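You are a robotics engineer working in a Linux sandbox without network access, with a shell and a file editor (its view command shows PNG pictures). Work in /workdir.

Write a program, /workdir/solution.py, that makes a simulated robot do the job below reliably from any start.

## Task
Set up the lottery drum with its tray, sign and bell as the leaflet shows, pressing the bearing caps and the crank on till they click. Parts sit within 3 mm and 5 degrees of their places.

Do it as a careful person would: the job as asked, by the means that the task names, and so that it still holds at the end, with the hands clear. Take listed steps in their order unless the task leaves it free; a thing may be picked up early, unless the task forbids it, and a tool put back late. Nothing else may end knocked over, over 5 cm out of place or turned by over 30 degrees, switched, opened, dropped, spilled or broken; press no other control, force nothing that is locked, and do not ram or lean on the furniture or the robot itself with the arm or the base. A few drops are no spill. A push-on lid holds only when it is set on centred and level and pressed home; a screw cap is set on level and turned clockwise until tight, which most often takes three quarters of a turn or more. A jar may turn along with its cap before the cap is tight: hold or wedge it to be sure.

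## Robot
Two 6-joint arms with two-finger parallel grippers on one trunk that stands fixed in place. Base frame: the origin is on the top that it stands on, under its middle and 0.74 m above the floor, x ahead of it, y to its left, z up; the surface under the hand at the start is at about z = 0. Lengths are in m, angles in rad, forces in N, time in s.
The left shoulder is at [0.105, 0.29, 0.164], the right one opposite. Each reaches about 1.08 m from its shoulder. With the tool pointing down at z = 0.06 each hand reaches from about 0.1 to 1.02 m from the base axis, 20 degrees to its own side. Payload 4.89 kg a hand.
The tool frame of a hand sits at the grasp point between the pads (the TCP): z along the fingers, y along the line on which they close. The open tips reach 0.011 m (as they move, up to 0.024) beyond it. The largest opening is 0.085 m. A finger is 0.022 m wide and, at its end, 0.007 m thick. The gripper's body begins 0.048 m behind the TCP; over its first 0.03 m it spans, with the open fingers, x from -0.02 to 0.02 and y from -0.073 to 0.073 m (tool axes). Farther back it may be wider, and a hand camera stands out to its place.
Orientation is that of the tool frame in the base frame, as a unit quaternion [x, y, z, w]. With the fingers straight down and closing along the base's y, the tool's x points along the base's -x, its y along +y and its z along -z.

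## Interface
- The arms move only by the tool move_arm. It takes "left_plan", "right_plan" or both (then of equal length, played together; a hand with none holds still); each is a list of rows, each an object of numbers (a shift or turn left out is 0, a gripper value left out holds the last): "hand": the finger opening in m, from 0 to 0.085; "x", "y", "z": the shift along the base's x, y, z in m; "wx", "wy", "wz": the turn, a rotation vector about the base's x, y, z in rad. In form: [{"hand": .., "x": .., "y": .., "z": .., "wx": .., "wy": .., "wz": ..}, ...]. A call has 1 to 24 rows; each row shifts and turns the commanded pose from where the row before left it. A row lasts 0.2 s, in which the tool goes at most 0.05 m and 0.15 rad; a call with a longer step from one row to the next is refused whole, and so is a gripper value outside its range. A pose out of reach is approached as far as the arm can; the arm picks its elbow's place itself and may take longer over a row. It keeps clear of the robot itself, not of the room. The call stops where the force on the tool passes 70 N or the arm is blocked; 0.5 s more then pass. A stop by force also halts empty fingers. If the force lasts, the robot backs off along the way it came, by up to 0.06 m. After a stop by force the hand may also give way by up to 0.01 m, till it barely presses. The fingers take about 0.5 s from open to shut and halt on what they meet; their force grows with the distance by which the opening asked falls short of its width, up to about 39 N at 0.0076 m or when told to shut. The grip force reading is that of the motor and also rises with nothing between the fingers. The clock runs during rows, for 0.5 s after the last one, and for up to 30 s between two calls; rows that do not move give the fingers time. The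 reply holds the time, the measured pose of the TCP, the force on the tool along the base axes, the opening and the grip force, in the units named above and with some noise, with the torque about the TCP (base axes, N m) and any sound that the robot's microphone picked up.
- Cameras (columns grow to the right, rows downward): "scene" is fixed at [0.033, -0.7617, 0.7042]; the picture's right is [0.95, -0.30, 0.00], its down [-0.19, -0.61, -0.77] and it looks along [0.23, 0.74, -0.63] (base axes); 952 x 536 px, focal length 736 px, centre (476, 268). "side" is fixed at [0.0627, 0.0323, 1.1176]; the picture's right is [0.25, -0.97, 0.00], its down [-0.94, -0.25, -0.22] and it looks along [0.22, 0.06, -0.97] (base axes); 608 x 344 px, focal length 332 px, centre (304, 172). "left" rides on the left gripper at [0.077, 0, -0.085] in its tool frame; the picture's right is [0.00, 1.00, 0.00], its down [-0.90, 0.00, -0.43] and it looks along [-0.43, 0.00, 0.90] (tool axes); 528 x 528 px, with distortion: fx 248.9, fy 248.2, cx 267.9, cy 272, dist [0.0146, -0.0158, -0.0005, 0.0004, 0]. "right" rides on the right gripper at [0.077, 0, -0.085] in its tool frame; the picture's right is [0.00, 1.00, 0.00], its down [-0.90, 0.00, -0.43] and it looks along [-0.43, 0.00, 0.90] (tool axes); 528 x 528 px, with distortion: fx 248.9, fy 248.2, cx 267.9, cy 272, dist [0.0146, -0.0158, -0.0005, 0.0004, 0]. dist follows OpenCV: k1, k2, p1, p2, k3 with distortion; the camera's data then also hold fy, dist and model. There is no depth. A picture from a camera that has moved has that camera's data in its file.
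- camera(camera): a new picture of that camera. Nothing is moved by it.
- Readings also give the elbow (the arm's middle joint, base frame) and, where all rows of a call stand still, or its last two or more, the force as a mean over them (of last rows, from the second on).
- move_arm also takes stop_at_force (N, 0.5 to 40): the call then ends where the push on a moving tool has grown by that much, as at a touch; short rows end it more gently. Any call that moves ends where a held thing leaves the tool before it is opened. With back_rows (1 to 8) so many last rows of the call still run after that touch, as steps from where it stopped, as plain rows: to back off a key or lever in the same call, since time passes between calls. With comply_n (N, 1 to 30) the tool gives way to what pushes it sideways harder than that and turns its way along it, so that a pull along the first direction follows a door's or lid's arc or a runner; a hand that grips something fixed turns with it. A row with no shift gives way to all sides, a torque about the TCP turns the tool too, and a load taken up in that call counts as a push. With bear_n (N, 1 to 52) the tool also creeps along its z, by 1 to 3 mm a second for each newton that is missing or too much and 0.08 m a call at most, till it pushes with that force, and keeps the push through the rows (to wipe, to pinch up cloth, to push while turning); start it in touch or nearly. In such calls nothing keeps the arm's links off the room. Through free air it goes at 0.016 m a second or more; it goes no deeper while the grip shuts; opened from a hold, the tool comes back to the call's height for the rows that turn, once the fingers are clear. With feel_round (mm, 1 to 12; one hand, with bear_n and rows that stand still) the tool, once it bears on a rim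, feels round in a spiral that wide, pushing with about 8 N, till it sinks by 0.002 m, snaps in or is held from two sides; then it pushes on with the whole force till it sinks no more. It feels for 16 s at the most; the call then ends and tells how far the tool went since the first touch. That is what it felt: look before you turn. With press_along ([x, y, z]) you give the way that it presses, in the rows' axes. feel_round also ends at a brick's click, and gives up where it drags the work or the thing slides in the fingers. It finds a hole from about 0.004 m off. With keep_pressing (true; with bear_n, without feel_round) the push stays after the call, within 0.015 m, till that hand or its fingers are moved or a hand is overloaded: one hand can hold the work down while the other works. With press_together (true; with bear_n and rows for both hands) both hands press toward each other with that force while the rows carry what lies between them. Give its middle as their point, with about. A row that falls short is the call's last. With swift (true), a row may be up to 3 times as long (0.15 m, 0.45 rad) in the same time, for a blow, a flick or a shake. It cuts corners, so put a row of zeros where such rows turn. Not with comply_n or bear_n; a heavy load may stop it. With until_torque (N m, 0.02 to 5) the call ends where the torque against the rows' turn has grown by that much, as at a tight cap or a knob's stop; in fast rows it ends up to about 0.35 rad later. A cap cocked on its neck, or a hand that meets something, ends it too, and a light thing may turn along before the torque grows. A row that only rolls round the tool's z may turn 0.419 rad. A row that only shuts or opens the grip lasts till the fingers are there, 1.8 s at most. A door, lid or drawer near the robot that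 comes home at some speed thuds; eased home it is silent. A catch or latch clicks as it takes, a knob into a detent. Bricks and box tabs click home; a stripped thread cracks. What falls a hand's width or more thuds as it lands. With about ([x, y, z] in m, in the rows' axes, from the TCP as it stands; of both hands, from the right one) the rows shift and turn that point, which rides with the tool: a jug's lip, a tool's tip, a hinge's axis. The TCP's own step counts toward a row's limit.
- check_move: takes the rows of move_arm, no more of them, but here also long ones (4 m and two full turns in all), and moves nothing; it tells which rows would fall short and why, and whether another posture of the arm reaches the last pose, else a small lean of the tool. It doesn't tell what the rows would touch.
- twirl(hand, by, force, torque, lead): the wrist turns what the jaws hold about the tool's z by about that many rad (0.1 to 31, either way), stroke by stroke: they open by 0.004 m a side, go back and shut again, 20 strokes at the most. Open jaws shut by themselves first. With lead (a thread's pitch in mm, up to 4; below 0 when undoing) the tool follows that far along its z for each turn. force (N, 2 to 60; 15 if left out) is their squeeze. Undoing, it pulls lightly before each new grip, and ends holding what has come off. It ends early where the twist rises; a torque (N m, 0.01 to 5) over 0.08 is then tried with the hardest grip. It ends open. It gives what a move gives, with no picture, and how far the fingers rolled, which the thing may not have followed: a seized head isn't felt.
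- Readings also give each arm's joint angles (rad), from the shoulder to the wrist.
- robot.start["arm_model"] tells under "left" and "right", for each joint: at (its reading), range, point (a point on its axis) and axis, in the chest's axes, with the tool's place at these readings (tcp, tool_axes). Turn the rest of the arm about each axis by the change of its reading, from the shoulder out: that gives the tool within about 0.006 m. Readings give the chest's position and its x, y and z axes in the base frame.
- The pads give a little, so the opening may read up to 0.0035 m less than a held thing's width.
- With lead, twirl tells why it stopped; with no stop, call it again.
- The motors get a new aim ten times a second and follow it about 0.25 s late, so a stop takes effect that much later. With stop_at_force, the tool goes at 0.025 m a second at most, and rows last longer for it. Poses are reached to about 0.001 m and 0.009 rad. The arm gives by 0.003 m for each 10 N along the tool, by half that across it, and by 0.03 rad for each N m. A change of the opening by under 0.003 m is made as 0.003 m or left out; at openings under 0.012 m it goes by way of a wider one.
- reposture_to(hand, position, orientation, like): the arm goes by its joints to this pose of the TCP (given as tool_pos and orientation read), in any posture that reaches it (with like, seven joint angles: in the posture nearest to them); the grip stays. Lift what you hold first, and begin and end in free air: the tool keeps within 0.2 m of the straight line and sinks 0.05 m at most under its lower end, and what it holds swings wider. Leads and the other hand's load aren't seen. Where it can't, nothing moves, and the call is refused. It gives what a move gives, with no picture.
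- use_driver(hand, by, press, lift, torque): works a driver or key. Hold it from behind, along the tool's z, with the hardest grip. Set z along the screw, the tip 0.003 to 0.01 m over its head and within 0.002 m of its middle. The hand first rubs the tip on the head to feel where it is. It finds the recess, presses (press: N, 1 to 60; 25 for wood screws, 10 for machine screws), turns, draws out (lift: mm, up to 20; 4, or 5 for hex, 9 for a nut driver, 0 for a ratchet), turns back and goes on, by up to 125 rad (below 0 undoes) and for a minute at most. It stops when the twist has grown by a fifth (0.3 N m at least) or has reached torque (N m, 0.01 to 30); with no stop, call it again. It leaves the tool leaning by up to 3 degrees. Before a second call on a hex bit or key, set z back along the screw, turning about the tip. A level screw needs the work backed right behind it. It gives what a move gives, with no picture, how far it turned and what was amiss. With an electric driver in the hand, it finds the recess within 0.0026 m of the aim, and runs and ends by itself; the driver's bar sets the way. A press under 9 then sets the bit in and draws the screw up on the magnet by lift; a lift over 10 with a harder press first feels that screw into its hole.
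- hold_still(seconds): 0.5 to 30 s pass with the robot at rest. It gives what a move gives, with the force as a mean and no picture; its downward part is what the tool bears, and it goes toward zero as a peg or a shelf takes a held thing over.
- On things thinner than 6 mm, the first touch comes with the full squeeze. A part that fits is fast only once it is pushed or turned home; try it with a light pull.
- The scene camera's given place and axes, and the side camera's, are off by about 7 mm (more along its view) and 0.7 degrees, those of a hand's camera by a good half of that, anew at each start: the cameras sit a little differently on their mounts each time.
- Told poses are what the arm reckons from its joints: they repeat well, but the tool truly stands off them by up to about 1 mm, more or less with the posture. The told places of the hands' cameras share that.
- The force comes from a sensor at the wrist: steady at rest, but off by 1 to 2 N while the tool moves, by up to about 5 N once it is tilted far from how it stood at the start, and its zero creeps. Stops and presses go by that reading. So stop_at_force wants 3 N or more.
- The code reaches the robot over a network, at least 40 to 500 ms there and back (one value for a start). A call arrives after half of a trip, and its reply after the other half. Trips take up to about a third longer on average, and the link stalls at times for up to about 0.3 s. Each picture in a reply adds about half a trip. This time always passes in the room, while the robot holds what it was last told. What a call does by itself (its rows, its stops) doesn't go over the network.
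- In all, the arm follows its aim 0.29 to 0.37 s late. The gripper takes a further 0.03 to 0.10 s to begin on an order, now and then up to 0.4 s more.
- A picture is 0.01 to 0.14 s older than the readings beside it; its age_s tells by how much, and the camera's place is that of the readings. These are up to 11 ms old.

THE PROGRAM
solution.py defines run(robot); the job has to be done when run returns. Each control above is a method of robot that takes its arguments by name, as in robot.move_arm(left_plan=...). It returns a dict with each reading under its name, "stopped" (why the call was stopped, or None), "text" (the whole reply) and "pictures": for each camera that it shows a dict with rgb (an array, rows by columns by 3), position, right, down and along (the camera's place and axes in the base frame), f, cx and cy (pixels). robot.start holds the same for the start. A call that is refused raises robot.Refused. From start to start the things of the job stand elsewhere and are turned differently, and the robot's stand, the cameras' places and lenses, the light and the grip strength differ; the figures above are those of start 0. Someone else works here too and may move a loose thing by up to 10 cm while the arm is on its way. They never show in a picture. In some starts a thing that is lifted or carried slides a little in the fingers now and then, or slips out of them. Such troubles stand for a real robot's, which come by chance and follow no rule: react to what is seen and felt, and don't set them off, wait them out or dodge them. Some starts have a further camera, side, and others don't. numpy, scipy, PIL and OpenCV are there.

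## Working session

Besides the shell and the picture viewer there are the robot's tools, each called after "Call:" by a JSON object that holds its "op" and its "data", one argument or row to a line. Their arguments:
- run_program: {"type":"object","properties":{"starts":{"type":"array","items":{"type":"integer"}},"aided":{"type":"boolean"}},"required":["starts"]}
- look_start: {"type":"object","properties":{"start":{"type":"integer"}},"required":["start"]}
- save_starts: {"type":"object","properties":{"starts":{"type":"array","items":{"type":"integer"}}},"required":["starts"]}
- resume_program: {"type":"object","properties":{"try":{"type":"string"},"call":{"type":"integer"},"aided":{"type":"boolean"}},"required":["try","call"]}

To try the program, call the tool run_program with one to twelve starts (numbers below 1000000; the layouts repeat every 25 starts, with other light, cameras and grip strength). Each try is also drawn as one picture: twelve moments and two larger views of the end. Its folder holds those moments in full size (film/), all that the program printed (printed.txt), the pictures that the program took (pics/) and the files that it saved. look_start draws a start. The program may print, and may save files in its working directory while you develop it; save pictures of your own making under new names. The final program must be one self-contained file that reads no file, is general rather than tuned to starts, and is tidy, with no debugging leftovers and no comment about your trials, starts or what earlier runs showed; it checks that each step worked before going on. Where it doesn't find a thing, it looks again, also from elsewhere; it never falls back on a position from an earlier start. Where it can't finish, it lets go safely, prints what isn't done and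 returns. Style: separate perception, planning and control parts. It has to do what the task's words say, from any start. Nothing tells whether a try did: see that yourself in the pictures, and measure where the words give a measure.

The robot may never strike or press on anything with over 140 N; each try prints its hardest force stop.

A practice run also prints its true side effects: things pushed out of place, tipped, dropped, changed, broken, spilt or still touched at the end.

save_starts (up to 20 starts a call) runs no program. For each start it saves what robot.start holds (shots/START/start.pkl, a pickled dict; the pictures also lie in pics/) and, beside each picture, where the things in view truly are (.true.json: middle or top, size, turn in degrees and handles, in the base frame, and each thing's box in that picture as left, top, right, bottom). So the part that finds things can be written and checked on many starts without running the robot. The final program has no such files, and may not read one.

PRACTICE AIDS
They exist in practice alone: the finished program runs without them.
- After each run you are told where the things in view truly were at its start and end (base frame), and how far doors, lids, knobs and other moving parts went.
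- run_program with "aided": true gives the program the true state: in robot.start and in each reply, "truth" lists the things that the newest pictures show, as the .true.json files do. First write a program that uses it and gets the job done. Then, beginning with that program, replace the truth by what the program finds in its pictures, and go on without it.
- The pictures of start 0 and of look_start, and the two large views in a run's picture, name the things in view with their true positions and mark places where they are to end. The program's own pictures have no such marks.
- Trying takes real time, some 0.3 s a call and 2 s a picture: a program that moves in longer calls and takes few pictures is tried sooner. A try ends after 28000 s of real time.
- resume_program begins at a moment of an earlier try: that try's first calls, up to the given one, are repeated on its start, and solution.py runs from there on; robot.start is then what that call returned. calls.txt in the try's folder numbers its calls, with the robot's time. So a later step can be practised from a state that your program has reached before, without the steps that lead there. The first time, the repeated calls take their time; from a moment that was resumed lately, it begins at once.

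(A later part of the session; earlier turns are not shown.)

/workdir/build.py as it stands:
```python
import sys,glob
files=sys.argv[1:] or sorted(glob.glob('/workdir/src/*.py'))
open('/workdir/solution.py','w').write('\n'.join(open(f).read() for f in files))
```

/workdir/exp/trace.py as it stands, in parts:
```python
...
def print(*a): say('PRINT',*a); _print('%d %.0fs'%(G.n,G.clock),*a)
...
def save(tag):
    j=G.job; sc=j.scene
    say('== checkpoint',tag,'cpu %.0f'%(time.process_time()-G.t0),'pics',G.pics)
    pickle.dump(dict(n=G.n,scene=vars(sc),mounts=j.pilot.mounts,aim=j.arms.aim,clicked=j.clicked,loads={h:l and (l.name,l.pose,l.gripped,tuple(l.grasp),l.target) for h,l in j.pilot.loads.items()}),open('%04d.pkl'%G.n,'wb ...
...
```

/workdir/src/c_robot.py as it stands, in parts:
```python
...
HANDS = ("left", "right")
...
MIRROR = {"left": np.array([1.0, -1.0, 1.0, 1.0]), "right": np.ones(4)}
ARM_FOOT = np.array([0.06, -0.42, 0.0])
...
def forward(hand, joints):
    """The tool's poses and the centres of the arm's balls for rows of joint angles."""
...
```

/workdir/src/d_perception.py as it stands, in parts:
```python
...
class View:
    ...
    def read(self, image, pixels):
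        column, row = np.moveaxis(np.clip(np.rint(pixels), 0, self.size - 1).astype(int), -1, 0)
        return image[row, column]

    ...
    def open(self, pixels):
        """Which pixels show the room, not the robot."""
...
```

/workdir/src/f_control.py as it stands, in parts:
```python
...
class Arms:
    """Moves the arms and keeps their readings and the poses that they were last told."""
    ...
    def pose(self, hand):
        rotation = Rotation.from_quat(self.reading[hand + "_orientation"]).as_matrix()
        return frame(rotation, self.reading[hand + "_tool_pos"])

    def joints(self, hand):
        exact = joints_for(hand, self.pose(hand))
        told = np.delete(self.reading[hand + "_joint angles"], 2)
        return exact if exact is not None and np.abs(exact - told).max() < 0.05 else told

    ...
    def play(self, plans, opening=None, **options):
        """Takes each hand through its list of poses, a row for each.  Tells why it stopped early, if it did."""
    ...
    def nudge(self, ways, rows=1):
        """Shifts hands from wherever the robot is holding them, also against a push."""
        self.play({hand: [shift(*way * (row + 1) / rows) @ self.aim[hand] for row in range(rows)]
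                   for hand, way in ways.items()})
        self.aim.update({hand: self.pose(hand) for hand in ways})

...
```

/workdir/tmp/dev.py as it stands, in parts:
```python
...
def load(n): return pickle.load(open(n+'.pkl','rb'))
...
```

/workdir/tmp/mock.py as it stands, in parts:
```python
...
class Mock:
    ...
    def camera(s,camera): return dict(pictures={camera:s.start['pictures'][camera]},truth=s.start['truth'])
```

Call:
{"op": "run_program", "data": {
  "starts": [12,13,14,15,16,17,18,19,20,21,22,23]
}}

```text
start 12: the program ran to its end; ended at 895 s after 505 calls; force stops 0; side effects: none; picture: runs/025_start12/film.png
truly, at the start (base frame, m): lottery drum base middle [0.357, 0.019, 0.016], turned 10.0 degrees; drum post middle [0.253, 0.307, 0.074], turned 17.0 degrees; drum post middle [0.269, 0.254, 0.074], turned 17.0 degrees; lottery drum middle [0.438, -0.228, 0.069], turned 100.0 degrees; ball tray middle [0.039, 0.149, 0.01], turned -66.0 degrees; hand bell middle [0.219, -0.304, 0.048], turned 163.0 degrees; prize sign middle [0.237, 0.36, 0.06], turned 17.0 degrees; bearing cap middle [0.173, 0.021, 0.011], turned 3.0 degrees; bearing cap middle [0.166, 0.227, 0.011], turned 95.0 degrees; drum crank middle [0.167, -0.184, 0.011], turned 162.0 degrees; lottery drum leaflet middle [0.595, 0.092, 0.133], turned -79.0 degrees; post rack middle [0.253, 0.307, 0.012], turned -73.0 degrees
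truly, at the end (base frame, m): lottery drum base middle [0.357, 0.019, 0.016], turned 10.0 degrees; drum post middle [0.39, 0.06, 0.072], turned 100.0 degrees; drum post middle [0.313, 0.046, 0.072], turned 100.0 degrees; lottery drum middle [0.36, 0.055, 0.117], turned 161.0 degrees; ball tray middle [0.371, -0.053, 0.027], turned 10.0 degrees; hand bell middle [0.287, -0.064, 0.07], turned -159.0 degrees; prize sign middle [0.264, 0.042, 0.058], turned -170.0 degrees; bearing cap middle [0.313, 0.046, 0.139], turned -80.0 degrees; bearing cap middle [0.39, 0.06, 0.139], turned 100.0 degrees; drum crank middle [0.43, 0.067, 0.094], turned 102.0 degrees
cap 2: the cap 2 is not where it was.
The lottery drum is set up.

start 13: the program ran to its end; ended at 1224 s after 683 calls; force stops 0; side effects: none; picture: runs/025_start13/film.png
truly, at the start (base frame, m): lottery drum base middle [0.342, 0.016, 0.016], turned -70.0 degrees; drum post middle [0.279, 0.31, 0.074], turned 40.0 degrees; drum post middle [0.315, 0.268, 0.074], turned 40.0 degrees; lottery drum middle [0.451, -0.202, 0.069], turned 90.0 degrees; ball tray middle [0.094, 0.078, 0.01], turned 21.0 degrees; hand bell middle [0.161, -0.168, 0.048], turned -72.0 degrees; prize sign middle [0.244, 0.352, 0.06], turned 40.0 degrees; bearing cap middle [0.253, 0.173, 0.011], turned 81.0 degrees; bearing cap middle [0.112, 0.15, 0.011], turned 82.0 degrees; drum crank middle [0.282, -0.185, 0.011], turned -165.0 degrees; stand shelf middle [0.534, -0.472, 0.021], turned -76.0 degrees; post rack middle [0.279, 0.31, 0.012], turned -50.0 degrees; stand shelf middle [0.452, -0.492, 0.021], turned -76.0 degrees; shelf rest middle [0.452, -0.492, 0.007], turned -76.0 degrees
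truly, at the end (base frame, m): lottery drum base middle [0.342, 0.016, 0.016], turned -70.0 degrees; drum post middle [0.388, -0.008, 0.072], turned 20.0 degrees; drum post middle [0.361, 0.065, 0.072], turned 20.0 degrees; lottery drum middle [0.377, 0.021, 0.117], turned 21.0 degrees; ball tray middle [0.273, -0.009, 0.027], turned 110.0 degrees; hand bell middle [0.249, 0.072, 0.07], turned -66.0 degrees; prize sign middle [0.349, 0.112, 0.058], turned 110.0 degrees; bearing cap middle [0.388, -0.008, 0.139], turned 20.0 degrees; bearing cap middle [0.361, 0.065, 0.139], turned -160.0 degrees; drum crank middle [0.402, -0.046, 0.094], turned 22.0 degrees
cap 2: it did not go into its seat.
The lottery drum is set up.

start 14: the program ran to its end; ended at 3434 s after 1963 calls; force stops 0; side effects: none; picture: runs/025_start14/film.png
truly, at the start (base frame, m): lottery drum base middle [0.294, -0.062, 0.016], turned 75.0 degrees; drum post middle [0.416, 0.229, 0.074], turned -6.0 degrees; drum post middle [0.41, 0.174, 0.074], turned -6.0 degrees; lottery drum middle [0.314, -0.285, 0.069], turned 86.0 degrees; ball tray middle [0.071, 0.2, 0.01], turned -144.0 degrees; hand bell middle [0.303, -0.403, 0.048], turned 20.0 degrees; prize sign middle [0.421, 0.284, 0.06], turned -6.0 degrees; bearing cap middle [0.252, 0.208, 0.011], turned -114.0 degrees; bearing cap middle [0.11, 0.063, 0.011], turned 38.0 degrees; drum crank middle [0.094, -0.15, 0.011], turned -180.0 degrees; lottery drum leaflet middle [0.546, -0.134, 0.133], turned -93.0 degrees; post rack middle [0.416, 0.229, 0.012], turned -96.0 degrees; stand shelf middle [0.3, -0.586, 0.021], turned -95.0 degrees
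truly, at the end (base frame, m): lottery drum base middle [0.294, -0.062, 0.016], turned 75.0 degrees; drum post middle [0.271, -0.015, 0.072], turned -15.0 degrees; drum post middle [0.251, -0.09, 0.072], turned -15.0 degrees; lottery drum middle [0.264, -0.045, 0.117], turned 165.0 degrees; ball tray middle [0.366, -0.082, 0.027], turned -106.0 degrees; hand bell middle [0.339, -0.163, 0.07], turned -19.0 degrees; prize sign middle [0.233, -0.136, 0.058], turned 75.0 degrees; bearing cap middle [0.251, -0.09, 0.139], turned 165.0 degrees; bearing cap middle [0.271, -0.015, 0.139], turned 165.0 degrees; drum crank middle [0.282, 0.024, 0.094], turned 165.0 degrees
tray: it did not go into its seat.
tray: it did not go into its seat.
tray: it did not go into its seat.
tray: the hand lost its hold.
The tray slipped out of the right hand.
drum: it did not go into its seat.
cap 2: it did not go into its seat.
The lottery drum is set up.

start 15: the program ran to its end; ended at 2351 s after 1075 calls; force stops 0; side effects: none; picture: runs/025_start15/film.png
truly, at the start (base frame, m): lottery drum base middle [0.305, 0.108, 0.016], turned -159.0 degrees; drum post middle [0.24, 0.342, 0.074], turned -2.0 degrees; drum post middle [0.237, 0.287, 0.074], turned -2.0 degrees; lottery drum middle [0.398, -0.178, 0.069], turned 93.0 degrees; ball tray middle [0.118, -0.01, 0.01], turned 9.0 degrees; hand bell middle [0.24, -0.267, 0.048], turned 140.0 degrees; prize sign middle [0.242, 0.397, 0.06], turned -2.0 degrees; bearing cap middle [0.013, 0.286, 0.011], turned 127.0 degrees; bearing cap middle [0.064, 0.073, 0.011], turned -80.0 degrees; drum crank middle [0.154, -0.128, 0.011], turned -140.0 degrees; lottery drum leaflet middle [0.558, 0.123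, 0.133], turned -80.0 degrees; post rack middle [0.24, 0.342, 0.012], turned -92.0 degrees
truly, at the end (base frame, m): lottery drum base middle [0.305, 0.108, 0.016], turned -159.0 degrees; drum post middle [0.282, 0.061, 0.072], turned -69.0 degrees; drum post middle [0.354, 0.089, 0.072], turned -69.0 degrees; lottery drum middle [0.309, 0.071, 0.117], turned 110.0 degrees; ball tray middle [0.277, 0.177, 0.027], turned 22.0 degrees; hand bell middle [0.358, 0.201, 0.07], turned 143.0 degrees; prize sign middle [0.402, 0.103, 0.058], turned 21.0 degrees; bearing cap middle [0.354, 0.089, 0.139], turned -69.0 degrees; bearing cap middle [0.282, 0.061, 0.139], turned 112.0 degrees; drum crank middle [0.243, 0.046, 0.094], turned 110.0 degrees
sign: it did not go into its seat.
sign: no hand can take it to its place.
The lottery drum is set up.

start 16: the program ran to its end; ended at 1024 s after 605 calls; force stops 0; side effects: none; picture: runs/025_start16/film.png
truly, at the start (base frame, m): lottery drum base middle [0.223, 0.016, 0.016], turned -179.0 degrees; drum post middle [0.408, 0.293, 0.074], turned -4.0 degrees; drum post middle [0.405, 0.238, 0.074], turned -4.0 degrees; lottery drum middle [0.417, -0.267, 0.069], turned 86.0 degrees; ball tray middle [0.423, 0.044, 0.01], turned 147.0 degrees; hand bell middle [0.186, -0.271, 0.048], turned -51.0 degrees; prize sign middle [0.412, 0.347, 0.06], turned -4.0 degrees; bearing cap middle [0.43, 0.148, 0.011], turned -135.0 degrees; bearing cap middle [0.281, 0.3, 0.011], turned -52.0 degrees; drum crank middle [0.152, -0.169, 0.011], turned -170.0 degrees; lottery drum leaflet middle [0.606, -0.028, 0.133], turned -85.0 degrees; post rack middle [0.408, 0.293, 0.012], turned -94.0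 degrees
truly, at the end (base frame, m): lottery drum base middle [0.223, 0.016, 0.016], turned -179.0 degrees; drum post middle [0.184, -0.02, 0.072], turned -89.0 degrees; drum post middle [0.263, -0.019, 0.072], turned -89.0 degrees; lottery drum middle [0.216, -0.02, 0.117], turned 88.0 degrees; ball tray middle [0.221, 0.089, 0.027], turned -179.0 degrees; hand bell middle [0.307, 0.085, 0.07], turned -25.0 degrees; prize sign middle [0.312, -0.023, 0.058], turned -179.0 degrees; bearing cap middle [0.184, -0.02, 0.139], turned -89.0 degrees; bearing cap middle [0.263, -0.019, 0.139], turned -89.0 degrees; drum crank middle [0.145, -0.021, 0.094], turned -76.0 degrees
The lottery drum is set up.

start 17: the program ran to its end; ended at 1348 s after 700 calls; force stops 0; side effects: none; picture: runs/025_start17/film.png
truly, at the start (base frame, m): lottery drum base middle [0.32, -0.027, 0.016], turned -112.0 degrees; drum post middle [0.358, 0.254, 0.074], turned 1.0 degrees; drum post middle [0.359, 0.199, 0.074], turned 1.0 degrees; lottery drum middle [0.443, -0.286, 0.069], turned 93.0 degrees; ball tray middle [0.26, 0.185, 0.01], turned 83.0 degrees; hand bell middle [0.11, -0.236, 0.048], turned 151.0 degrees; prize sign middle [0.357, 0.309, 0.06], turned 1.0 degrees; bearing cap middle [0.233, 0.351, 0.011], turned 138.0 degrees; bearing cap middle [0.167, 0.222, 0.011], turned -147.0 degrees; drum crank middle [0.257, -0.285, 0.011], turned 156.0 degrees; lottery drum leaflet middle [0.632, -0.064, 0.133], turned -86.0 degrees; post rack middle [0.358, 0.254, 0.012], turned -89.0 degrees; stand shelf middle [0.468, -0.55, 0.021], turned -85.0 degrees
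truly, at the end (base frame, m): lottery drum base middle [0.32, -0.027, 0.016], turned -112.0 degrees; drum post middle [0.338, -0.077, 0.072], turned -22.0 degrees; drum post middle [0.367, -0.004, 0.072], turned -22.0 degrees; lottery drum middle [0.349, -0.049, 0.117], turned -17.0 degrees; ball tray middle [0.251, 0.001, 0.027], turned 68.0 degrees; hand bell middle [0.289, 0.076, 0.07], turned -174.0 degrees; prize sign middle [0.39, 0.039, 0.058], turned 68.0 degrees; bearing cap middle [0.367, -0.004, 0.139], turned 157.0 degrees; bearing cap middle [0.338, -0.077, 0.139], turned 158.0 degrees; drum crank middle [0.322, -0.115, 0.094], turned -14.0 degrees
sign: the left hand was stopped on its way down.
sign: it did not go into its seat.
sign: the left hand was stopped on its way down.
sign: it did not go into its seat.
sign: the left hand was stopped on its way down.
The lottery drum is set up.

start 18: the program ran to its end; ended at 942 s after 568 calls; force stops 0; side effects: none; picture: runs/025_start18/film.png
truly, at the start (base frame, m): lottery drum base middle [0.348, -0.058, 0.016], turned -95.0 degrees; drum post middle [0.424, 0.225, 0.074], turned -10.0 degrees; drum post middle [0.414, 0.171, 0.074], turned -10.0 degrees; lottery drum middle [0.391, -0.323, 0.069], turned 86.0 degrees; ball tray middle [0.3, 0.179, 0.01], turned -146.0 degrees; hand bell middle [0.189, -0.352, 0.048], turned 138.0 degrees; prize sign middle [0.434, 0.279, 0.06], turned -10.0 degrees; bearing cap middle [0.145, -0.026, 0.011], turned -58.0 degrees; bearing cap middle [0.184, 0.195, 0.011], turned -176.0 degrees; drum crank middle [0.153, -0.115, 0.011], turned 163.0 degrees; lottery drum leaflet middle [0.612, -0.057, 0.133], turned -98.0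 degrees; post rack middle [0.424, 0.225, 0.012], turned -100.0 degrees
truly, at the end (base frame, m): lottery drum base middle [0.348, -0.058, 0.016], turned -95.0 degrees; drum post middle [0.38, -0.1, 0.072], turned -5.0 degrees; drum post middle [0.387, -0.022, 0.072], turned -5.0 degrees; lottery drum middle [0.382, -0.069, 0.117], turned -4.0 degrees; ball tray middle [0.274, -0.051, 0.027], turned -96.0 degrees; hand bell middle [0.289, 0.032, 0.07], turned 152.0 degrees; prize sign middle [0.396, 0.026, 0.058], turned -95.0 degrees; bearing cap middle [0.38, -0.1, 0.139], turned 175.0 degrees; bearing cap middle [0.387, -0.022, 0.139], turned -5.0 degrees; drum crank middle [0.376, -0.14, 0.094], turned -4.0 degrees
The lottery drum is set up.

start 19: the program ran to its end; ended at 796 s after 470 calls; force stops 0; side effects: none; picture: runs/025_start19/film.png
truly, at the start (base frame, m): lottery drum base middle [0.297, -0.035, 0.016], turned 167.0 degrees; drum post middle [0.376, 0.233, 0.074], turned -34.0 degrees; drum post middle [0.345, 0.188, 0.074], turned -34.0 degrees; lottery drum middle [0.391, -0.293, 0.069], turned 91.0 degrees; ball tray middle [0.158, 0.225, 0.01], turned 97.0 degrees; hand bell middle [0.361, -0.401, 0.048], turned 148.0 degrees; prize sign middle [0.407, 0.279, 0.06], turned -34.0 degrees; bearing cap middle [0.539, 0.247, 0.011], turned 127.0 degrees; bearing cap middle [0.236, 0.206, 0.011], turned -169.0 degrees; drum crank middle [0.214, -0.267, 0.011], turned 163.0 degrees; lottery drum leaflet middle [0.607, -0.094, 0.133], turned -94.0 degrees; post rack middle [0.376, 0.233, 0.012], turned -124.0 degrees
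truly, at the end (base frame, m): lottery drum base middle [0.297, -0.035, 0.016], turned 167.0 degrees; drum post middle [0.251, -0.061, 0.072], turned -103.0 degrees; drum post middle [0.328, -0.078, 0.072], turned -103.0 degrees; lottery drum middle [0.281, -0.067, 0.117], turned -102.0 degrees; ball tray middle [0.314, 0.036, 0.027], turned 168.0 degrees; hand bell middle [0.396, 0.012, 0.07], turned 152.0 degrees; prize sign middle [0.374, -0.093, 0.058], turned -13.0 degrees; bearing cap middle [0.328, -0.078, 0.139], turned 77.0 degrees; bearing cap middle [0.251, -0.061, 0.139], turned 77.0 degrees; drum crank middle [0.212, -0.052, 0.094], turned -102.0 degrees
The lottery drum is set up.

start 20: the program ran to its end; ended at 1055 s after 502 calls; force stops 0; side effects: none; picture: runs/025_start20/film.png
truly, at the start (base frame, m): lottery drum base middle [0.327, 0.193, 0.016], turned -178.0 degrees; drum post middle [0.418, 0.488, 0.074], turned -6.0 degrees; drum post middle [0.412, 0.433, 0.074], turned -6.0 degrees; lottery drum middle [0.479, -0.011, 0.069], turned 86.0 degrees; ball tray middle [0.225, 0.371, 0.01], turned -136.0 degrees; hand bell middle [0.211, -0.102, 0.048], turned -169.0 degrees; prize sign middle [0.423, 0.542, 0.06], turned -6.0 degrees; bearing cap middle [0.139, 0.547, 0.011], turned -14.0 degrees; bearing cap middle [0.352, 0.336, 0.011], turned 172.0 degrees; drum crank middle [0.177, 0.01, 0.011], turned -174.0 degrees; post rack middle [0.418, 0.488, 0.012], turned -96.0 degrees; lottery drum leaflet middle [0.604, 0.288, 0.133], turned -86.0 degrees
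truly, at the end (base frame, m): lottery drum base middle [0.327, 0.193, 0.016], turned -178.0 degrees; drum post middle [0.29, 0.157, 0.072], turned -88.0 degrees; drum post middle [0.368, 0.159, 0.072], turned -88.0 degrees; lottery drum middle [0.32, 0.157, 0.117], turned -87.0 degrees; ball tray middle [0.324, 0.267, 0.027], turned -178.0 degrees; hand bell middle [0.41, 0.265, 0.07], turned -173.0 degrees; prize sign middle [0.416, 0.157, 0.058], turned 2.0 degrees; bearing cap middle [0.368, 0.159, 0.139], turned -88.0 degrees; bearing cap middle [0.29, 0.157, 0.139], turned 92.0 degrees; drum crank middle [0.248, 0.154, 0.094], turned -86.0 degrees
bell: the bell is not where it was.
The lottery drum is set up.

start 21: the program ran to its end; ended at 2032 s after 1019 calls; force stops 0; side effects: none; picture: runs/025_start21/film.png
truly, at the start (base frame, m): lottery drum base middle [0.217, -0.074, 0.016], turned -22.0 degrees; drum post middle [0.362, 0.161, 0.074], turned -11.0 degrees; drum post middle [0.352, 0.107, 0.074], turned -11.0 degrees; lottery drum middle [0.284, -0.336, 0.069], turned 83.0 degrees; ball tray middle [0.212, 0.275, 0.01], turned -81.0 degrees; hand bell middle [0.014, -0.308, 0.048], turned 51.0 degrees; prize sign middle [0.372, 0.215, 0.06], turned -11.0 degrees; bearing cap middle [-0.043, 0.089, 0.011], turned 32.0 degrees; bearing cap middle [0.27, 0.178, 0.011], turned 89.0 degrees; drum crank middle [0.146, -0.293, 0.011], turned -165.0 degrees; post rack middle [0.362, 0.161, 0.012], turned -101.0 degrees; lottery drum leaflet middle [0.51, -0.109, 0.133], turned -95.0 degrees; stand shelf middle [0.263, -0.622, 0.021], turned -96.0 degrees; stand shelf middle [0.178, -0.613, 0.021], turned -96.0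 degrees; shelf rest middle [0.178, -0.613, 0.007], turned -96.0 degrees
truly, at the end (base frame, m): lottery drum base middle [0.217, -0.074, 0.016], turned -22.0 degrees; drum post middle [0.266, -0.056, 0.072], turned 68.0 degrees; drum post middle [0.194, -0.026, 0.072], turned 68.0 degrees; lottery drum middle [0.238, -0.044, 0.117], turned -112.0 degrees; ball tray middle [0.188, -0.142, 0.027], turned -23.0 degrees; hand bell middle [-0.085, -0.407, 0.015], turned 168.0 degrees; prize sign middle [0.152, -0.001, 0.058], turned -22.0 degrees; bearing cap middle [0.266, -0.056, 0.139], turned 68.0 degrees; bearing cap middle [0.194, -0.026, 0.139], turned -113.0 degrees; drum crank middle [0.302, -0.074, 0.094], turned -112.0 degrees
crank: there is no free way for the left hand.
bell: the bell is not to be found.
bell: the bell is not to be found.
bell: the bell is not to be found.
bell: the bell is not to be found.
bell: the bell is not to be found.
bell: the bell is not to be found.
bell: the bell is not to be found.
bell: the bell is not to be found.
Stopped: gave up on the bell.
Not done: bell.

start 22: the program ran to its end; ended at 851 s after 450 calls; force stops 0; side effects: none; picture: runs/025_start22/film.png
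truly, at the start (base frame, m): lottery drum base middle [0.348, -0.029, 0.016], turned 25.0 degrees; drum post middle [0.456, 0.237, 0.074], turned -6.0 degrees; drum post middle [0.451, 0.183, 0.074], turned -6.0 degrees; lottery drum middle [0.436, -0.272, 0.069], turned 90.0 degrees; ball tray middle [0.296, 0.284, 0.01], turned 38.0 degrees; hand bell middle [0.267, -0.387, 0.048], turned 56.0 degrees; prize sign middle [0.461, 0.292, 0.06], turned -6.0 degrees; bearing cap middle [0.578, 0.198, 0.011], turned -97.0 degrees; bearing cap middle [0.354, 0.174, 0.011], turned -172.0 degrees; drum crank middle [0.275, -0.246, 0.011], turned 164.0 degrees; lottery drum leaflet middle [0.635, -0.074, 0.133], turned -91.0 degrees; post rack middle [0.456, 0.237, 0.012], turned -96.0 degrees
truly, at the end (base frame, m): lottery drum base middle [0.348, -0.029, 0.016], turned 25.0 degrees; drum post middle [0.368, 0.019, 0.072], turned -65.0 degrees; drum post middle [0.297, -0.014, 0.072], turned -65.0 degrees; lottery drum middle [0.34, 0.006, 0.117], turned 117.0 degrees; ball tray middle [0.379, -0.095, 0.027], turned 26.0 degrees; hand bell middle [0.3, -0.127, 0.07], turned 95.0 degrees; prize sign middle [0.251, -0.032, 0.058], turned 26.0 degrees; bearing cap middle [0.297, -0.014, 0.139], turned -64.0 degrees; bearing cap middle [0.368, 0.019, 0.139], turned 115.0 degrees; drum crank middle [0.404, 0.036, 0.094], turned 120.0 degrees
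The lottery drum is set up.

start 23: the program ran to its end; ended at 933 s after 540 calls; force stops 0; side effects: none; picture: runs/025_start23/film.png
truly, at the start (base frame, m): lottery drum base middle [0.313, -0.012, 0.016], turned -96.0 degrees; drum post middle [0.372, 0.265, 0.074], turned 20.0 degrees; drum post middle [0.391, 0.214, 0.074], turned 20.0 degrees; lottery drum middle [0.36, -0.231, 0.069], turned 88.0 degrees; ball tray middle [0.163, 0.266, 0.01], turned -163.0 degrees; hand bell middle [0.12, -0.156, 0.048], turned 90.0 degrees; prize sign middle [0.353, 0.317, 0.06], turned 20.0 degrees; bearing cap middle [0.221, 0.197, 0.011], turned -144.0 degrees; bearing cap middle [0.122, 0.193, 0.011], turned 48.0 degrees; drum crank middle [0.233, -0.243, 0.011], turned -168.0 degrees; lottery drum leaflet middle [0.562, -0.096, 0.133], turned -87.0 degrees; post rack middle [0.372, 0.265, 0.012], turned -70.0 degrees
truly, at the end (base frame, m): lottery drum base middle [0.313, -0.012, 0.016], turned -96.0 degrees; drum post middle [0.343, -0.054, 0.072], turned -6.0 degrees; drum post middle [0.351, 0.023, 0.072], turned -6.0 degrees; lottery drum middle [0.346, -0.024, 0.117], turned -6.0 degrees; ball tray middle [0.239, -0.004, 0.027], turned -96.0 degrees; hand bell middle [0.254, 0.08, 0.07], turned 73.0 degrees; prize sign middle [0.362, 0.071, 0.058], turned -96.0 degrees; bearing cap middle [0.351, 0.023, 0.139], turned -6.0 degrees; bearing cap middle [0.343, -0.054, 0.139], turned -6.0 degrees; drum crank middle [0.34, -0.095, 0.094], turned -5.0 degrees
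The lottery drum is set up.
```

View /workdir/runs/025_start21/film.png

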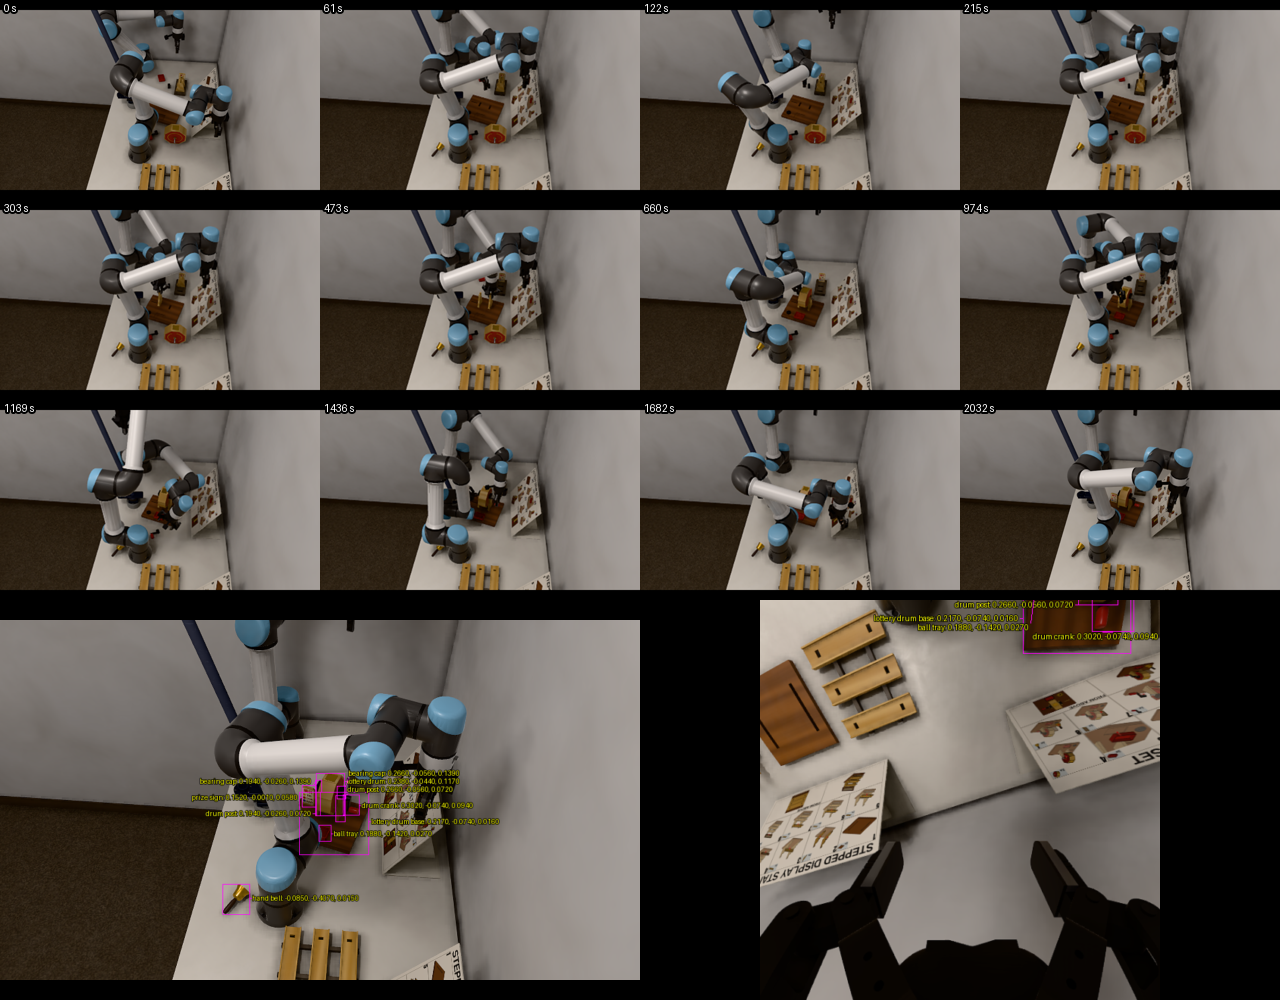

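```bash
cd /workdir; cp solution.py solution_v1.py; ls runs/025_start21 runs/025_start21/film; head -20 runs/025_start21/calls.txt; ls runs/025_start21/pics | wc -l; python build.py src/*.py exp/trace.py
```

```text
runs/025_start21:
calls.txt
film
film.png
pics
printed.txt
solution.py

runs/025_start21/film:
00_0s.png
01_61s.png
02_122s.png
03_215s.png
04_303s.png
05_473s.png
06_660s.png
07_974s.png
08_1169s.png
09_1436s.png
10_1682s.png
11_2032s.png
1 2.5 s move_arm
2 2.6 s camera
3 2.8 s camera
4 3.0 s check_move
5 5.6 s move_arm
6 5.8 s camera
7 7.5 s check_move
8 9.3 s move_arm
9 9.4 s camera
10 10.2 s check_move
11 15.8 s move_arm
12 16.7 s move_arm
13 16.9 s check_move
14 20.5 s move_arm
15 20.6 s camera
16 24.1 s check_move
17 26.6 s move_arm
18 26.8 s check_move
19 29.8 s move_arm
20 29.9 s camera
354
```

Call:
{"op": "save_starts", "data": {
  "starts": [12,13,14,15,16,17,18,19,20,21,22,23,46,71,96]
}}

```text
shots/12: start.pkl, pics/000_scene.true.json, pics/000_right.true.json, pics/000_left.true.json, pics/000_side.true.json
shots/13: start.pkl, pics/000_scene.true.json, pics/000_right.true.json, pics/000_left.true.json, pics/000_side.true.json
shots/14: start.pkl, pics/000_scene.true.json, pics/000_right.true.json, pics/000_left.true.json, pics/000_side.true.json
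shots/15: start.pkl, pics/000_scene.true.json, pics/000_right.true.json, pics/000_left.true.json, pics/000_side.true.json
shots/16: start.pkl, pics/000_scene.true.json, pics/000_right.true.json, pics/000_left.true.json, pics/000_side.true.json
shots/17: start.pkl, pics/000_scene.true.json, pics/000_right.true.json, pics/000_left.true.json, pics/000_side.true.json
shots/18: start.pkl, pics/000_scene.true.json, pics/000_right.true.json, pics/000_left.true.json, pics/000_side.true.json
shots/19: start.pkl, pics/000_scene.true.json, pics/000_right.true.json, pics/000_left.true.json, pics/000_side.true.json
shots/20: start.pkl, pics/000_scene.true.json, pics/000_right.true.json, pics/000_left.true.json, pics/000_side.true.json
shots/21: start.pkl, pics/000_scene.true.json, pics/000_right.true.json, pics/000_left.true.json, pics/000_side.true.json
shots/22: start.pkl, pics/000_scene.true.json, pics/000_right.true.json, pics/000_left.true.json, pics/000_side.true.json
shots/23: start.pkl, pics/000_scene.true.json, pics/000_right.true.json, pics/000_left.true.json, pics/000_side.true.json
shots/46: start.pkl, pics/000_scene.true.json, pics/000_right.true.json, pics/000_left.true.json, pics/000_side.true.json
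shots/71: start.pkl, pics/000_scene.true.json, pics/000_right.true.json, pics/000_left.true.json, pics/000_side.true.json
shots/96: start.pkl, pics/000_scene.true.json, pics/000_right.true.json, pics/000_left.true.json, pics/000_side.true.json
```

Call:
{"op": "look_start", "data": {
  "start": 21
}}

```text
clock: 0.0
left_tool_pos: [0.3293, 0.3421, 0.2533]
left_orientation: [0.0, 1.0, 0.0, -0.001]
left_wrist_force: [0.0, 0.0, 0.0]
left_moment: [0.0, 0.0, 0.0]
left_width: 0.0853
left_gripper_force: 0.0
left_joint angles: [-0.216, -0.614, 0.0, 2.227, 1.611, 1.571, -0.216]
left_elbow: [-0.1781, 0.36, 0.5112]
right_tool_pos: [0.4856, -0.4374, 0.2718]
right_orientation: [0.0, 1.0, 0.0, 0.0]
right_wrist_force: [0.0, 0.0, 0.0]
right_moment: [0.0, 0.0, 0.0]
right_width: 0.0853
right_gripper_force: 0.1
right_joint angles: [-0.361, -0.194, 0.0, 1.937, 1.744, 1.571, -0.361]
right_elbow: [-0.014, -0.3851, 0.5811]
chest position: [0.0001, 0.0, 0.164]
chest axes: [[1.0, 0.0, 0.0], [0.0, 1.0, 0.0], [0.0, 0.0, 1.0]]
pictures: runs/027_start21/pics/000_scene.png, runs/027_start21/pics/000_right.png, runs/027_start21/pics/000_left.png, runs/027_start21/pics/000_side.png
```

```bash
cd /workdir && python - <<'EOF'
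from PIL import Image
a=Image.open('runs/027_start21/pics/000_scene.png'); b=Image.open('runs/027_start21/pics/000_side.png'); c=Image.open('runs/025_start21/film/01_61s.png')
import glob
print(sorted(glob.glob('runs/025_start21/pics/*.png'))[:10], c.size)
W=Image.new('RGB',(1584,1064)); W.paste(a,(0,0)); W.paste(b,(952,0))
for i,f in enumerate([f for f in sorted(glob.glob('runs/025_start21/pics/*_right.png'))][:3]): W.paste(Image.open(f),(528*i,536))
W.save('tmp/o.png')
EOF
cat > tmp/t110.py <<'EOF'
exec(open('/workdir/tmp/rdev.py').read())
import json
for s in list(range(24))+[46,71,96]:
    try: D=pickle.load(open(f'/workdir/shots/{s}/start.pkl','rb'))
    except: continue
    T={}
    for f in glob.glob(f'/workdir/shots/{s}/pics/*.true.json'):
        J=json.load(open(f)); J=J if isinstance(J,list) else J.get('things',J)
        for t in J:
            if isinstance(t,dict) and 'centre' in t: T[t['name']]=t
    out=[]
    for k,h in (('hand bell','right'),('lottery drum','right'),('prize sign','left')):
        if k in T:
            d=np.array(T[k]['centre'][:2])-(ARM_FOOT*MIRROR[h][:3])[:2]; out.append('%s r %.3f pan %.2f'%(k[-4:],np.hypot(*d),np.arctan2(d[1]*MIRROR[h][1],d[0])-np.pi/2))
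    print(s,'pans R %.2f L %.2f'%(D['right_joint angles'][0],D['left_joint angles'][0]),*out,'side' in D['pictures'],np.round(D['pictures']['scene']['position'],2),T.get('lottery drum leaflet',{}).get('centre'),sep=' | ')
EOF
python tmp/t110.py
```

```text
['runs/025_start21/pics/000_left.png', 'runs/025_start21/pics/000_right.png', 'runs/025_start21/pics/000_scene.png', 'runs/025_start21/pics/000_side.png', 'runs/025_start21/pics/002_left.png', 'runs/025_start21/pics/003_right.png', 'runs/025_start21/pics/007_right.png', 'runs/025_start21/pics/010_right.png', 'runs/025_start21/pics/017_right.png', 'runs/025_start21/pics/024_right.png'] (640, 400)
0 | pans R 0.44 L -0.33 | bell r 0.296 pan -1.34 | drum r 0.443 pan -1.08 | sign r 0.352 pan -1.35 | True | [ 0.03 -0.76  0.7 ] | [0.641, 0.052, 0.133]
1 | pans R 0.62 L -0.33 | bell r 0.424 pan -1.46 | drum r 0.400 pan -1.12 | sign r 0.207 pan -0.73 | True | [ 0.42 -0.66  0.87] | [0.59, 0.031, 0.133]
2 | pans R 0.74 L -0.53 | bell r 0.233 pan -0.23 | drum r 0.458 pan -1.05 | sign r 0.341 pan -1.50 | True | [ 0.2  -0.68  0.75] | [0.623, 0.064, 0.133]
3 | pans R 0.74 L -0.58 | bell r 0.146 pan -1.13 | drum r 0.342 pan -1.07 | sign r 0.249 pan -0.81 | True | [ 0.28 -0.61  0.79] | [0.563, 0.047, 0.133]
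4 | pans R 0.38 L -0.27 | bell r 0.187 pan -1.22 | drum r 0.419 pan -1.11 | sign r 0.209 pan -1.03 | True | [ 0.28 -0.76  0.8 ] | [0.611, 0.039, 0.133]
5 | pans R 0.75 L -1.27 | bell r 0.474 pan -0.13 | drum r 0.515 pan -0.68 | sign r 0.461 pan -1.75 | True | [-0.09  0.02  0.84] | [0.637, 0.197, 0.133]
6 | pans R 0.59 L -0.38 | bell r 0.181 pan -1.03 | drum r 0.392 pan -1.23 | sign r 0.384 pan -1.23 | True | [-0.01 -0.69  0.68] | [0.595, 0.001, 0.133]
7 | pans R 0.01 L -0.47 | bell r 0.200 pan -0.49 | drum r 0.394 pan -0.91 | sign r 0.286 pan -1.36 | True | [-0.1   0.    0.83] | [0.557, 0.104, 0.133]
8 | pans R 0.65 L -0.63 | bell r 0.308 pan -0.89 | drum r 0.480 pan -0.95 | sign r 0.329 pan -1.45 | True | [ 0.37 -0.61  0.75] | [0.611, 0.101, 0.133]
9 | pans R 0.01 L -0.23 | bell r 0.119 pan -0.93 | drum r 0.339 pan -1.36 | sign r 0.519 pan -0.95 | True | [ 0.1  -0.74  0.73] | [0.619, -0.105, 0.133]
10 | pans R 0.01 L -0.59 | bell r 0.197 pan -0.22 | drum r 0.381 pan -1.17 | sign r 0.306 pan -1.35 | True | [ 0.1  -0.75  0.66] | [0.578, -0.029, 0.133]
11 | pans R 0.71 L -0.47 | bell r 0.187 pan -0.94 | drum r 0.378 pan -1.02 | sign r 0.373 pan -1.42 | True | [ 0.07 -0.7   0.66] | [0.619, 0.001, 0.133]
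12 | pans R 0.69 L -0.62 | bell r 0.197 pan -0.94 | drum r 0.424 pan -1.10 | sign r 0.187 pan -1.24 | True | [ 0.19 -0.73  0.74] | [0.595, 0.092, 0.133]
13 | pans R 0.01 L -0.56 | bell r 0.271 pan -0.38 | drum r 0.448 pan -1.06 | sign r 0.196 pan -1.22 | True | [ 0.7  -0.27  0.99] | None
14 | pans R 0.01 L -0.24 | bell r 0.244 pan -1.50 | drum r 0.288 pan -1.08 | sign r 0.386 pan -1.21 | True | [ 0.4  -0.96  1.55] | [0.546, -0.134, 0.133]
15 | pans R 0.61 L -0.46 | bell r 0.236 pan -0.87 | drum r 0.416 pan -0.95 | sign r 0.183 pan -1.45 | True | [ 0.5  -0.59  0.67] | [0.558, 0.123, 0.133]
16 | pans R 0.48 L -0.55 | bell r 0.195 pan -0.70 | drum r 0.388 pan -1.17 | sign r 0.359 pan -1.37 | True | [ 0.24 -1.02  0.81] | [0.606, -0.028, 0.133]
17 | pans R 0.01 L -0.49 | bell r 0.191 pan -0.27 | drum r 0.406 pan -1.23 | sign r 0.317 pan -1.21 | True | [ 0.48 -1.41  0.98] | [0.632, -0.064, 0.133]
18 | pans R 0.38 L -0.33 | bell r 0.146 pan -1.09 | drum r 0.345 pan -1.29 | sign r 0.400 pan -1.21 | True | [ 0.42 -0.68  0.72] | [0.612, -0.057, 0.133]
19 | pans R 0.46 L -0.64 | bell r 0.302 pan -1.51 | drum r 0.355 pan -1.20 | sign r 0.375 pan -1.18 | True | [ 0.38 -0.99  0.97] | [0.607, -0.094, 0.133]
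20 | pans R 0.69 L -0.68 | bell r 0.352 pan -0.44 | drum r 0.586 pan -0.80 | sign r 0.383 pan -1.90 | True | [ 0.46 -0.47  0.66] | [0.604, 0.288, 0.133]
21 | pans R -0.36 L -0.22 | bell r 0.121 pan 0.39 | drum r 0.239 pan -1.21 | sign r 0.373 pan -0.99 | True | [ 0.16 -1.23  1.36] | [0.51, -0.109, 0.133]
22 | pans R 0.60 L -0.41 | bell r 0.210 pan -1.41 | drum r 0.404 pan -1.20 | sign r 0.421 pan -1.26 | True | [-0.34 -0.69  1.5 ] | [0.635, -0.074, 0.133]
23 | pans R 0.70 L -0.58 | bell r 0.271 pan -0.22 | drum r 0.355 pan -1.01 | sign r 0.311 pan -1.23 | True | [ 0.2  -0.69  0.65] | [0.562, -0.096, 0.133]
46 | pans R -0.36 L -0.31 | bell r 0.121 pan 0.39 | drum r 0.239 pan -1.21 | sign r 0.373 pan -0.99 | True | [-0.36 -0.61  0.63] | [0.51, -0.109, 0.133]
71 | pans R -0.36 L -0.04 | bell r 0.121 pan 0.39 | drum r 0.239 pan -1.21 | sign r 0.373 pan -0.99 | True | [-0.11 -0.01  0.83] | [0.51, -0.109, 0.133]
96 | pans R -0.36 L -0.10 | bell r 0.121 pan 0.39 | drum r 0.239 pan -1.21 | sign r 0.373 pan -0.99 | True | [-0.11 -0.01  0.83] | [0.51, -0.109, 0.133]
```

View /workdir/tmp/o.png

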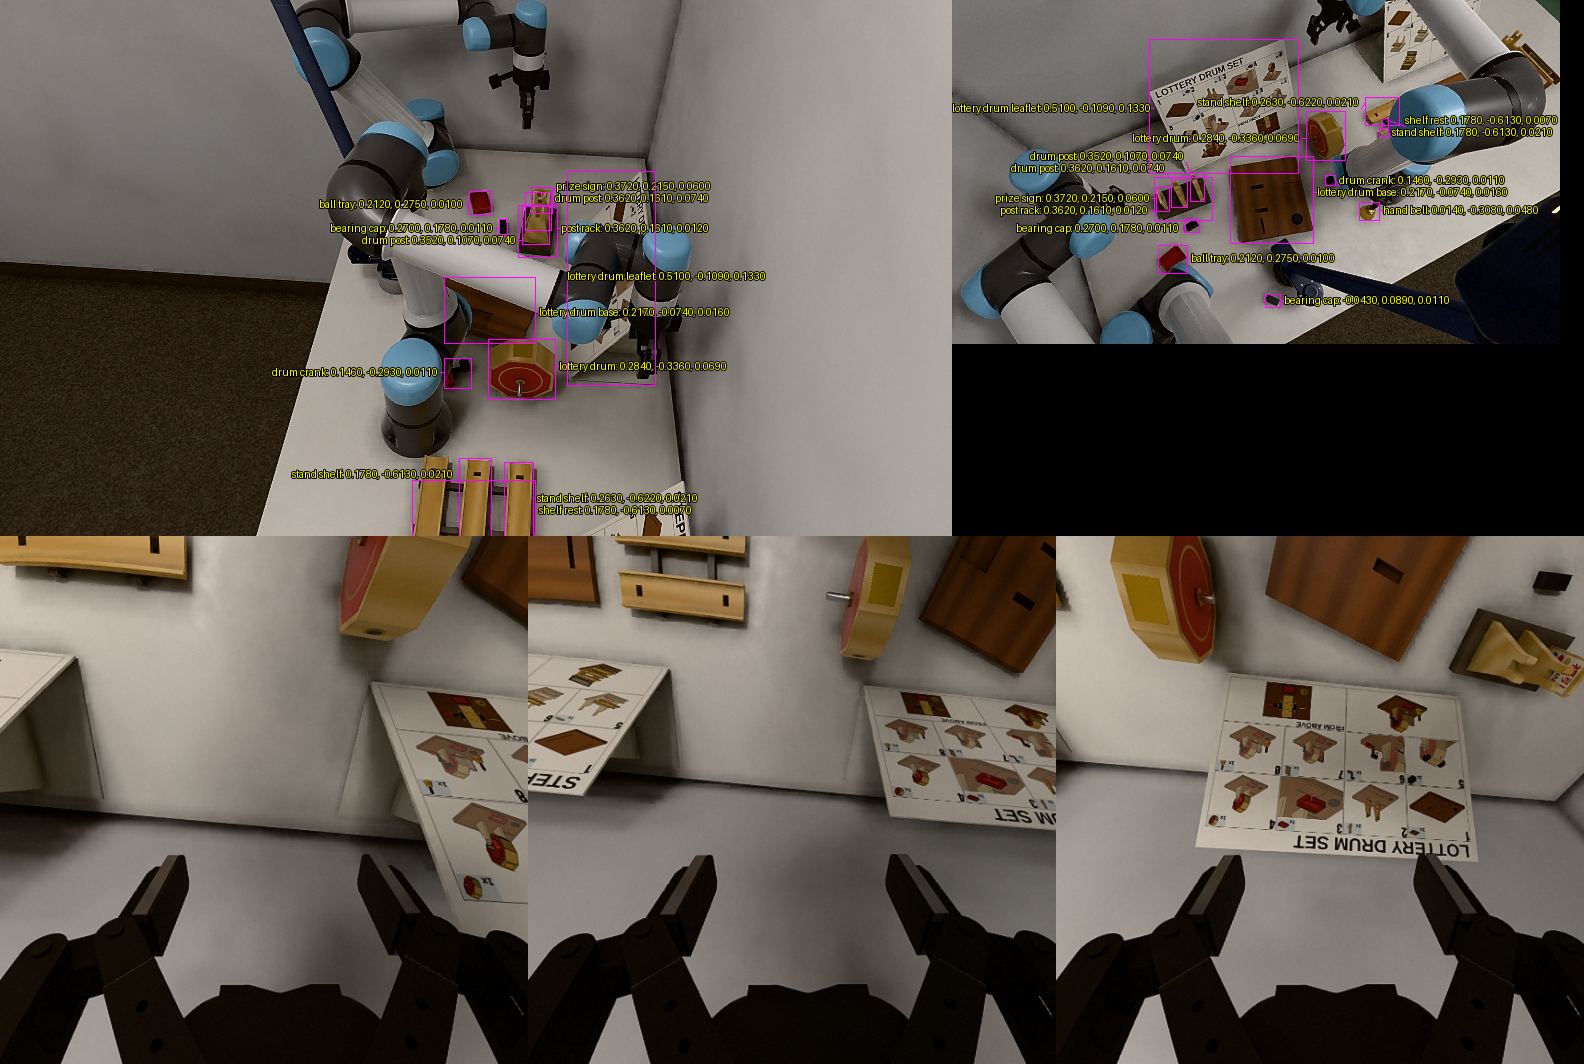

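```bash
cd /workdir && cat > exp/e30.py <<'EOF'
def run(robot):
    arms=Arms(robot); q=arms.joints('right').copy()
    def bell():
        r=robot.camera(camera='side'); return [(t['centre'],t['tilt']) for t in r['truth'] if isinstance(t,dict) and t.get('name')=='hand bell']
    print(q.round(2),bell())
    for k in range(12):
        a=q.copy(); q[0]+=0.1
        arms.play({'right':list(forward('right',np.linspace(a,q,9))[0][1:])})
        print(arms.joints('right').round(2)[:3],arms.reading.get('heard'),bell())
EOF
python build.py src/*.py exp/e30.py
```

```text
(no output)
```

Call:
{"op": "resume_program", "data": {
  "try": "025_start21",
  "call": 3,
  "aided": true
}}

```text
start 21: the program crashed; ended at 16 s after 14 calls; force stops 0; side effects: lottery bell is still touched; picture: runs/028_start21/film.png
truly, at the start (base frame, m): lottery drum base middle [0.217, -0.074, 0.016], turned -22.0 degrees; drum post middle [0.362, 0.161, 0.074], turned -11.0 degrees; drum post middle [0.352, 0.107, 0.074], turned -11.0 degrees; lottery drum middle [0.284, -0.336, 0.069], turned 83.0 degrees; ball tray middle [0.212, 0.275, 0.01], turned -81.0 degrees; hand bell middle [0.014, -0.308, 0.048], turned 51.0 degrees; prize sign middle [0.372, 0.215, 0.06], turned -11.0 degrees; bearing cap middle [-0.043, 0.089, 0.011], turned 32.0 degrees; bearing cap middle [0.27, 0.178, 0.011], turned 89.0 degrees; drum crank middle [0.146, -0.293, 0.011], turned -165.0 degrees; post rack middle [0.362, 0.161, 0.012], turned -101.0 degrees; lottery drum leaflet middle [0.51, -0.109, 0.133], turned -95.0 degrees; stand shelf middle [0.263, -0.622, 0.021], turned -96.0 degrees; stand shelf middle [0.178, -0.613, 0.021], turned -96.0 degrees; shelf rest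 middle [0.178, -0.613, 0.007], turned -96.0 degrees
truly, at the end (base frame, m): lottery drum base middle [0.217, -0.074, 0.016], turned -22.0 degrees; drum post middle [0.362, 0.161, 0.074], turned -11.0 degrees; drum post middle [0.352, 0.107, 0.074], turned -11.0 degrees; lottery drum middle [0.284, -0.336, 0.069], turned 83.0 degrees; ball tray middle [0.212, 0.275, 0.01], turned -81.0 degrees; hand bell middle [0.011, -0.309, 0.049], turned 54.0 degrees; prize sign middle [0.372, 0.215, 0.06], turned -11.0 degrees; bearing cap middle [-0.043, 0.089, 0.011], turned 32.0 degrees; bearing cap middle [0.27, 0.178, 0.011], turned 89.0 degrees; drum crank middle [0.146, -0.293, 0.011], turned -165.0 degrees; lottery drum leaflet middle [0.51, -0.109, 0.133], turned -95.0 degrees
[-0.36 -0.17  1.46  1.29  1.57 -0.36] [([0.014, -0.308, 0.048], 0)]
[-0.26 -0.17  1.46] None [([0.014, -0.308, 0.048], 0)]
[-0.16 -0.17  1.46] None [([0.014, -0.308, 0.048], 0)]
[-0.06 -0.17  1.46] None [([0.014, -0.308, 0.048], 0)]
[ 0.04 -0.17  1.46] None [([0.012, -0.309, 0.049], 2)]
[ 0.04 -0.17  1.46] None [([0.011, -0.309, 0.049], 2)]
[ 0.05 -0.17  1.46] None [([0.011, -0.309, 0.049], 2)]
Traceback (most recent call last):
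  File "solution.py", line 2721, in run
    arms.play({'right':list(forward('right',np.linspace(a,q,9))[0][1:])})
    ~~~~~~~~~^^^^^^^^^^^^^^^^^^^^^^^^^^^^^^^^^^^^^^^^^^^^^^^^^^^^^^^^^^^^
  File "solution.py", line 1744, in play
    raise Trouble(f"a move was refused ({refusal})") from None
<run_path>.Trouble: a move was refused (row 1 steps farther than a row can; nothing moved)
```

```bash
cd /workdir && cat > exp/e30.py <<'EOF'
def run(robot):
    arms=Arms(robot)
    arms.nudge({hand: (0.45 - arms.aim[hand][2, 3]) * Z for hand in HANDS}, 8)
    def bell():
        for c in ('side','scene'):
            r=robot.camera(camera=c); T=[np.r_[t['centre'],t['tilt']/1000] for t in r['truth'] if isinstance(t,dict) and t.get('name')=='hand bell']
            if T: return T[0]
    def go(q):
        a=arms.joints('right'); arms.aim['right']=arms.pose('right')
        return arms.play({'right':list(forward('right',np.linspace(a,q,6+int(np.abs(q-a).sum()*22)))[0][1:])})
    for lift,bend in ((-0.5,1.5),(0.1,0.9),(0.55,0.35)):
        b=bell(); d=b[:2]-ARM_FOOT[:2]; at=np.arctan2(d[1],d[0])-np.pi/2; s=np.sign(arms.joints('right')[0]-at)
        go(np.array([at+0.75*s,lift,bend,lift+bend,np.pi/2,0]))
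        for off in np.arange(0.56,-0.01,-0.035):
            st=go(np.array([at+off*s,lift,bend,lift+bend,np.pi/2,0])); n=bell()
            if st or (n is not None and np.abs(n-b).max()>0.0005): break
        off=abs(arms.joints('right')[0]-at)
        print('lift',lift,'side',s,'r %.3f off %.3f ahead %.3f aside %.3f'%(np.hypot(*d),off,s*np.hypot(*d)*np.sin(off),np.hypot(*d)*np.cos(off)),None if n is None else (n-b).round(3),st)
        go(np.array([at+0.75*s,lift,bend,lift+bend,np.pi/2,0]))
EOF
python build.py src/*.py exp/e30.py
```

```text
(no output)
```

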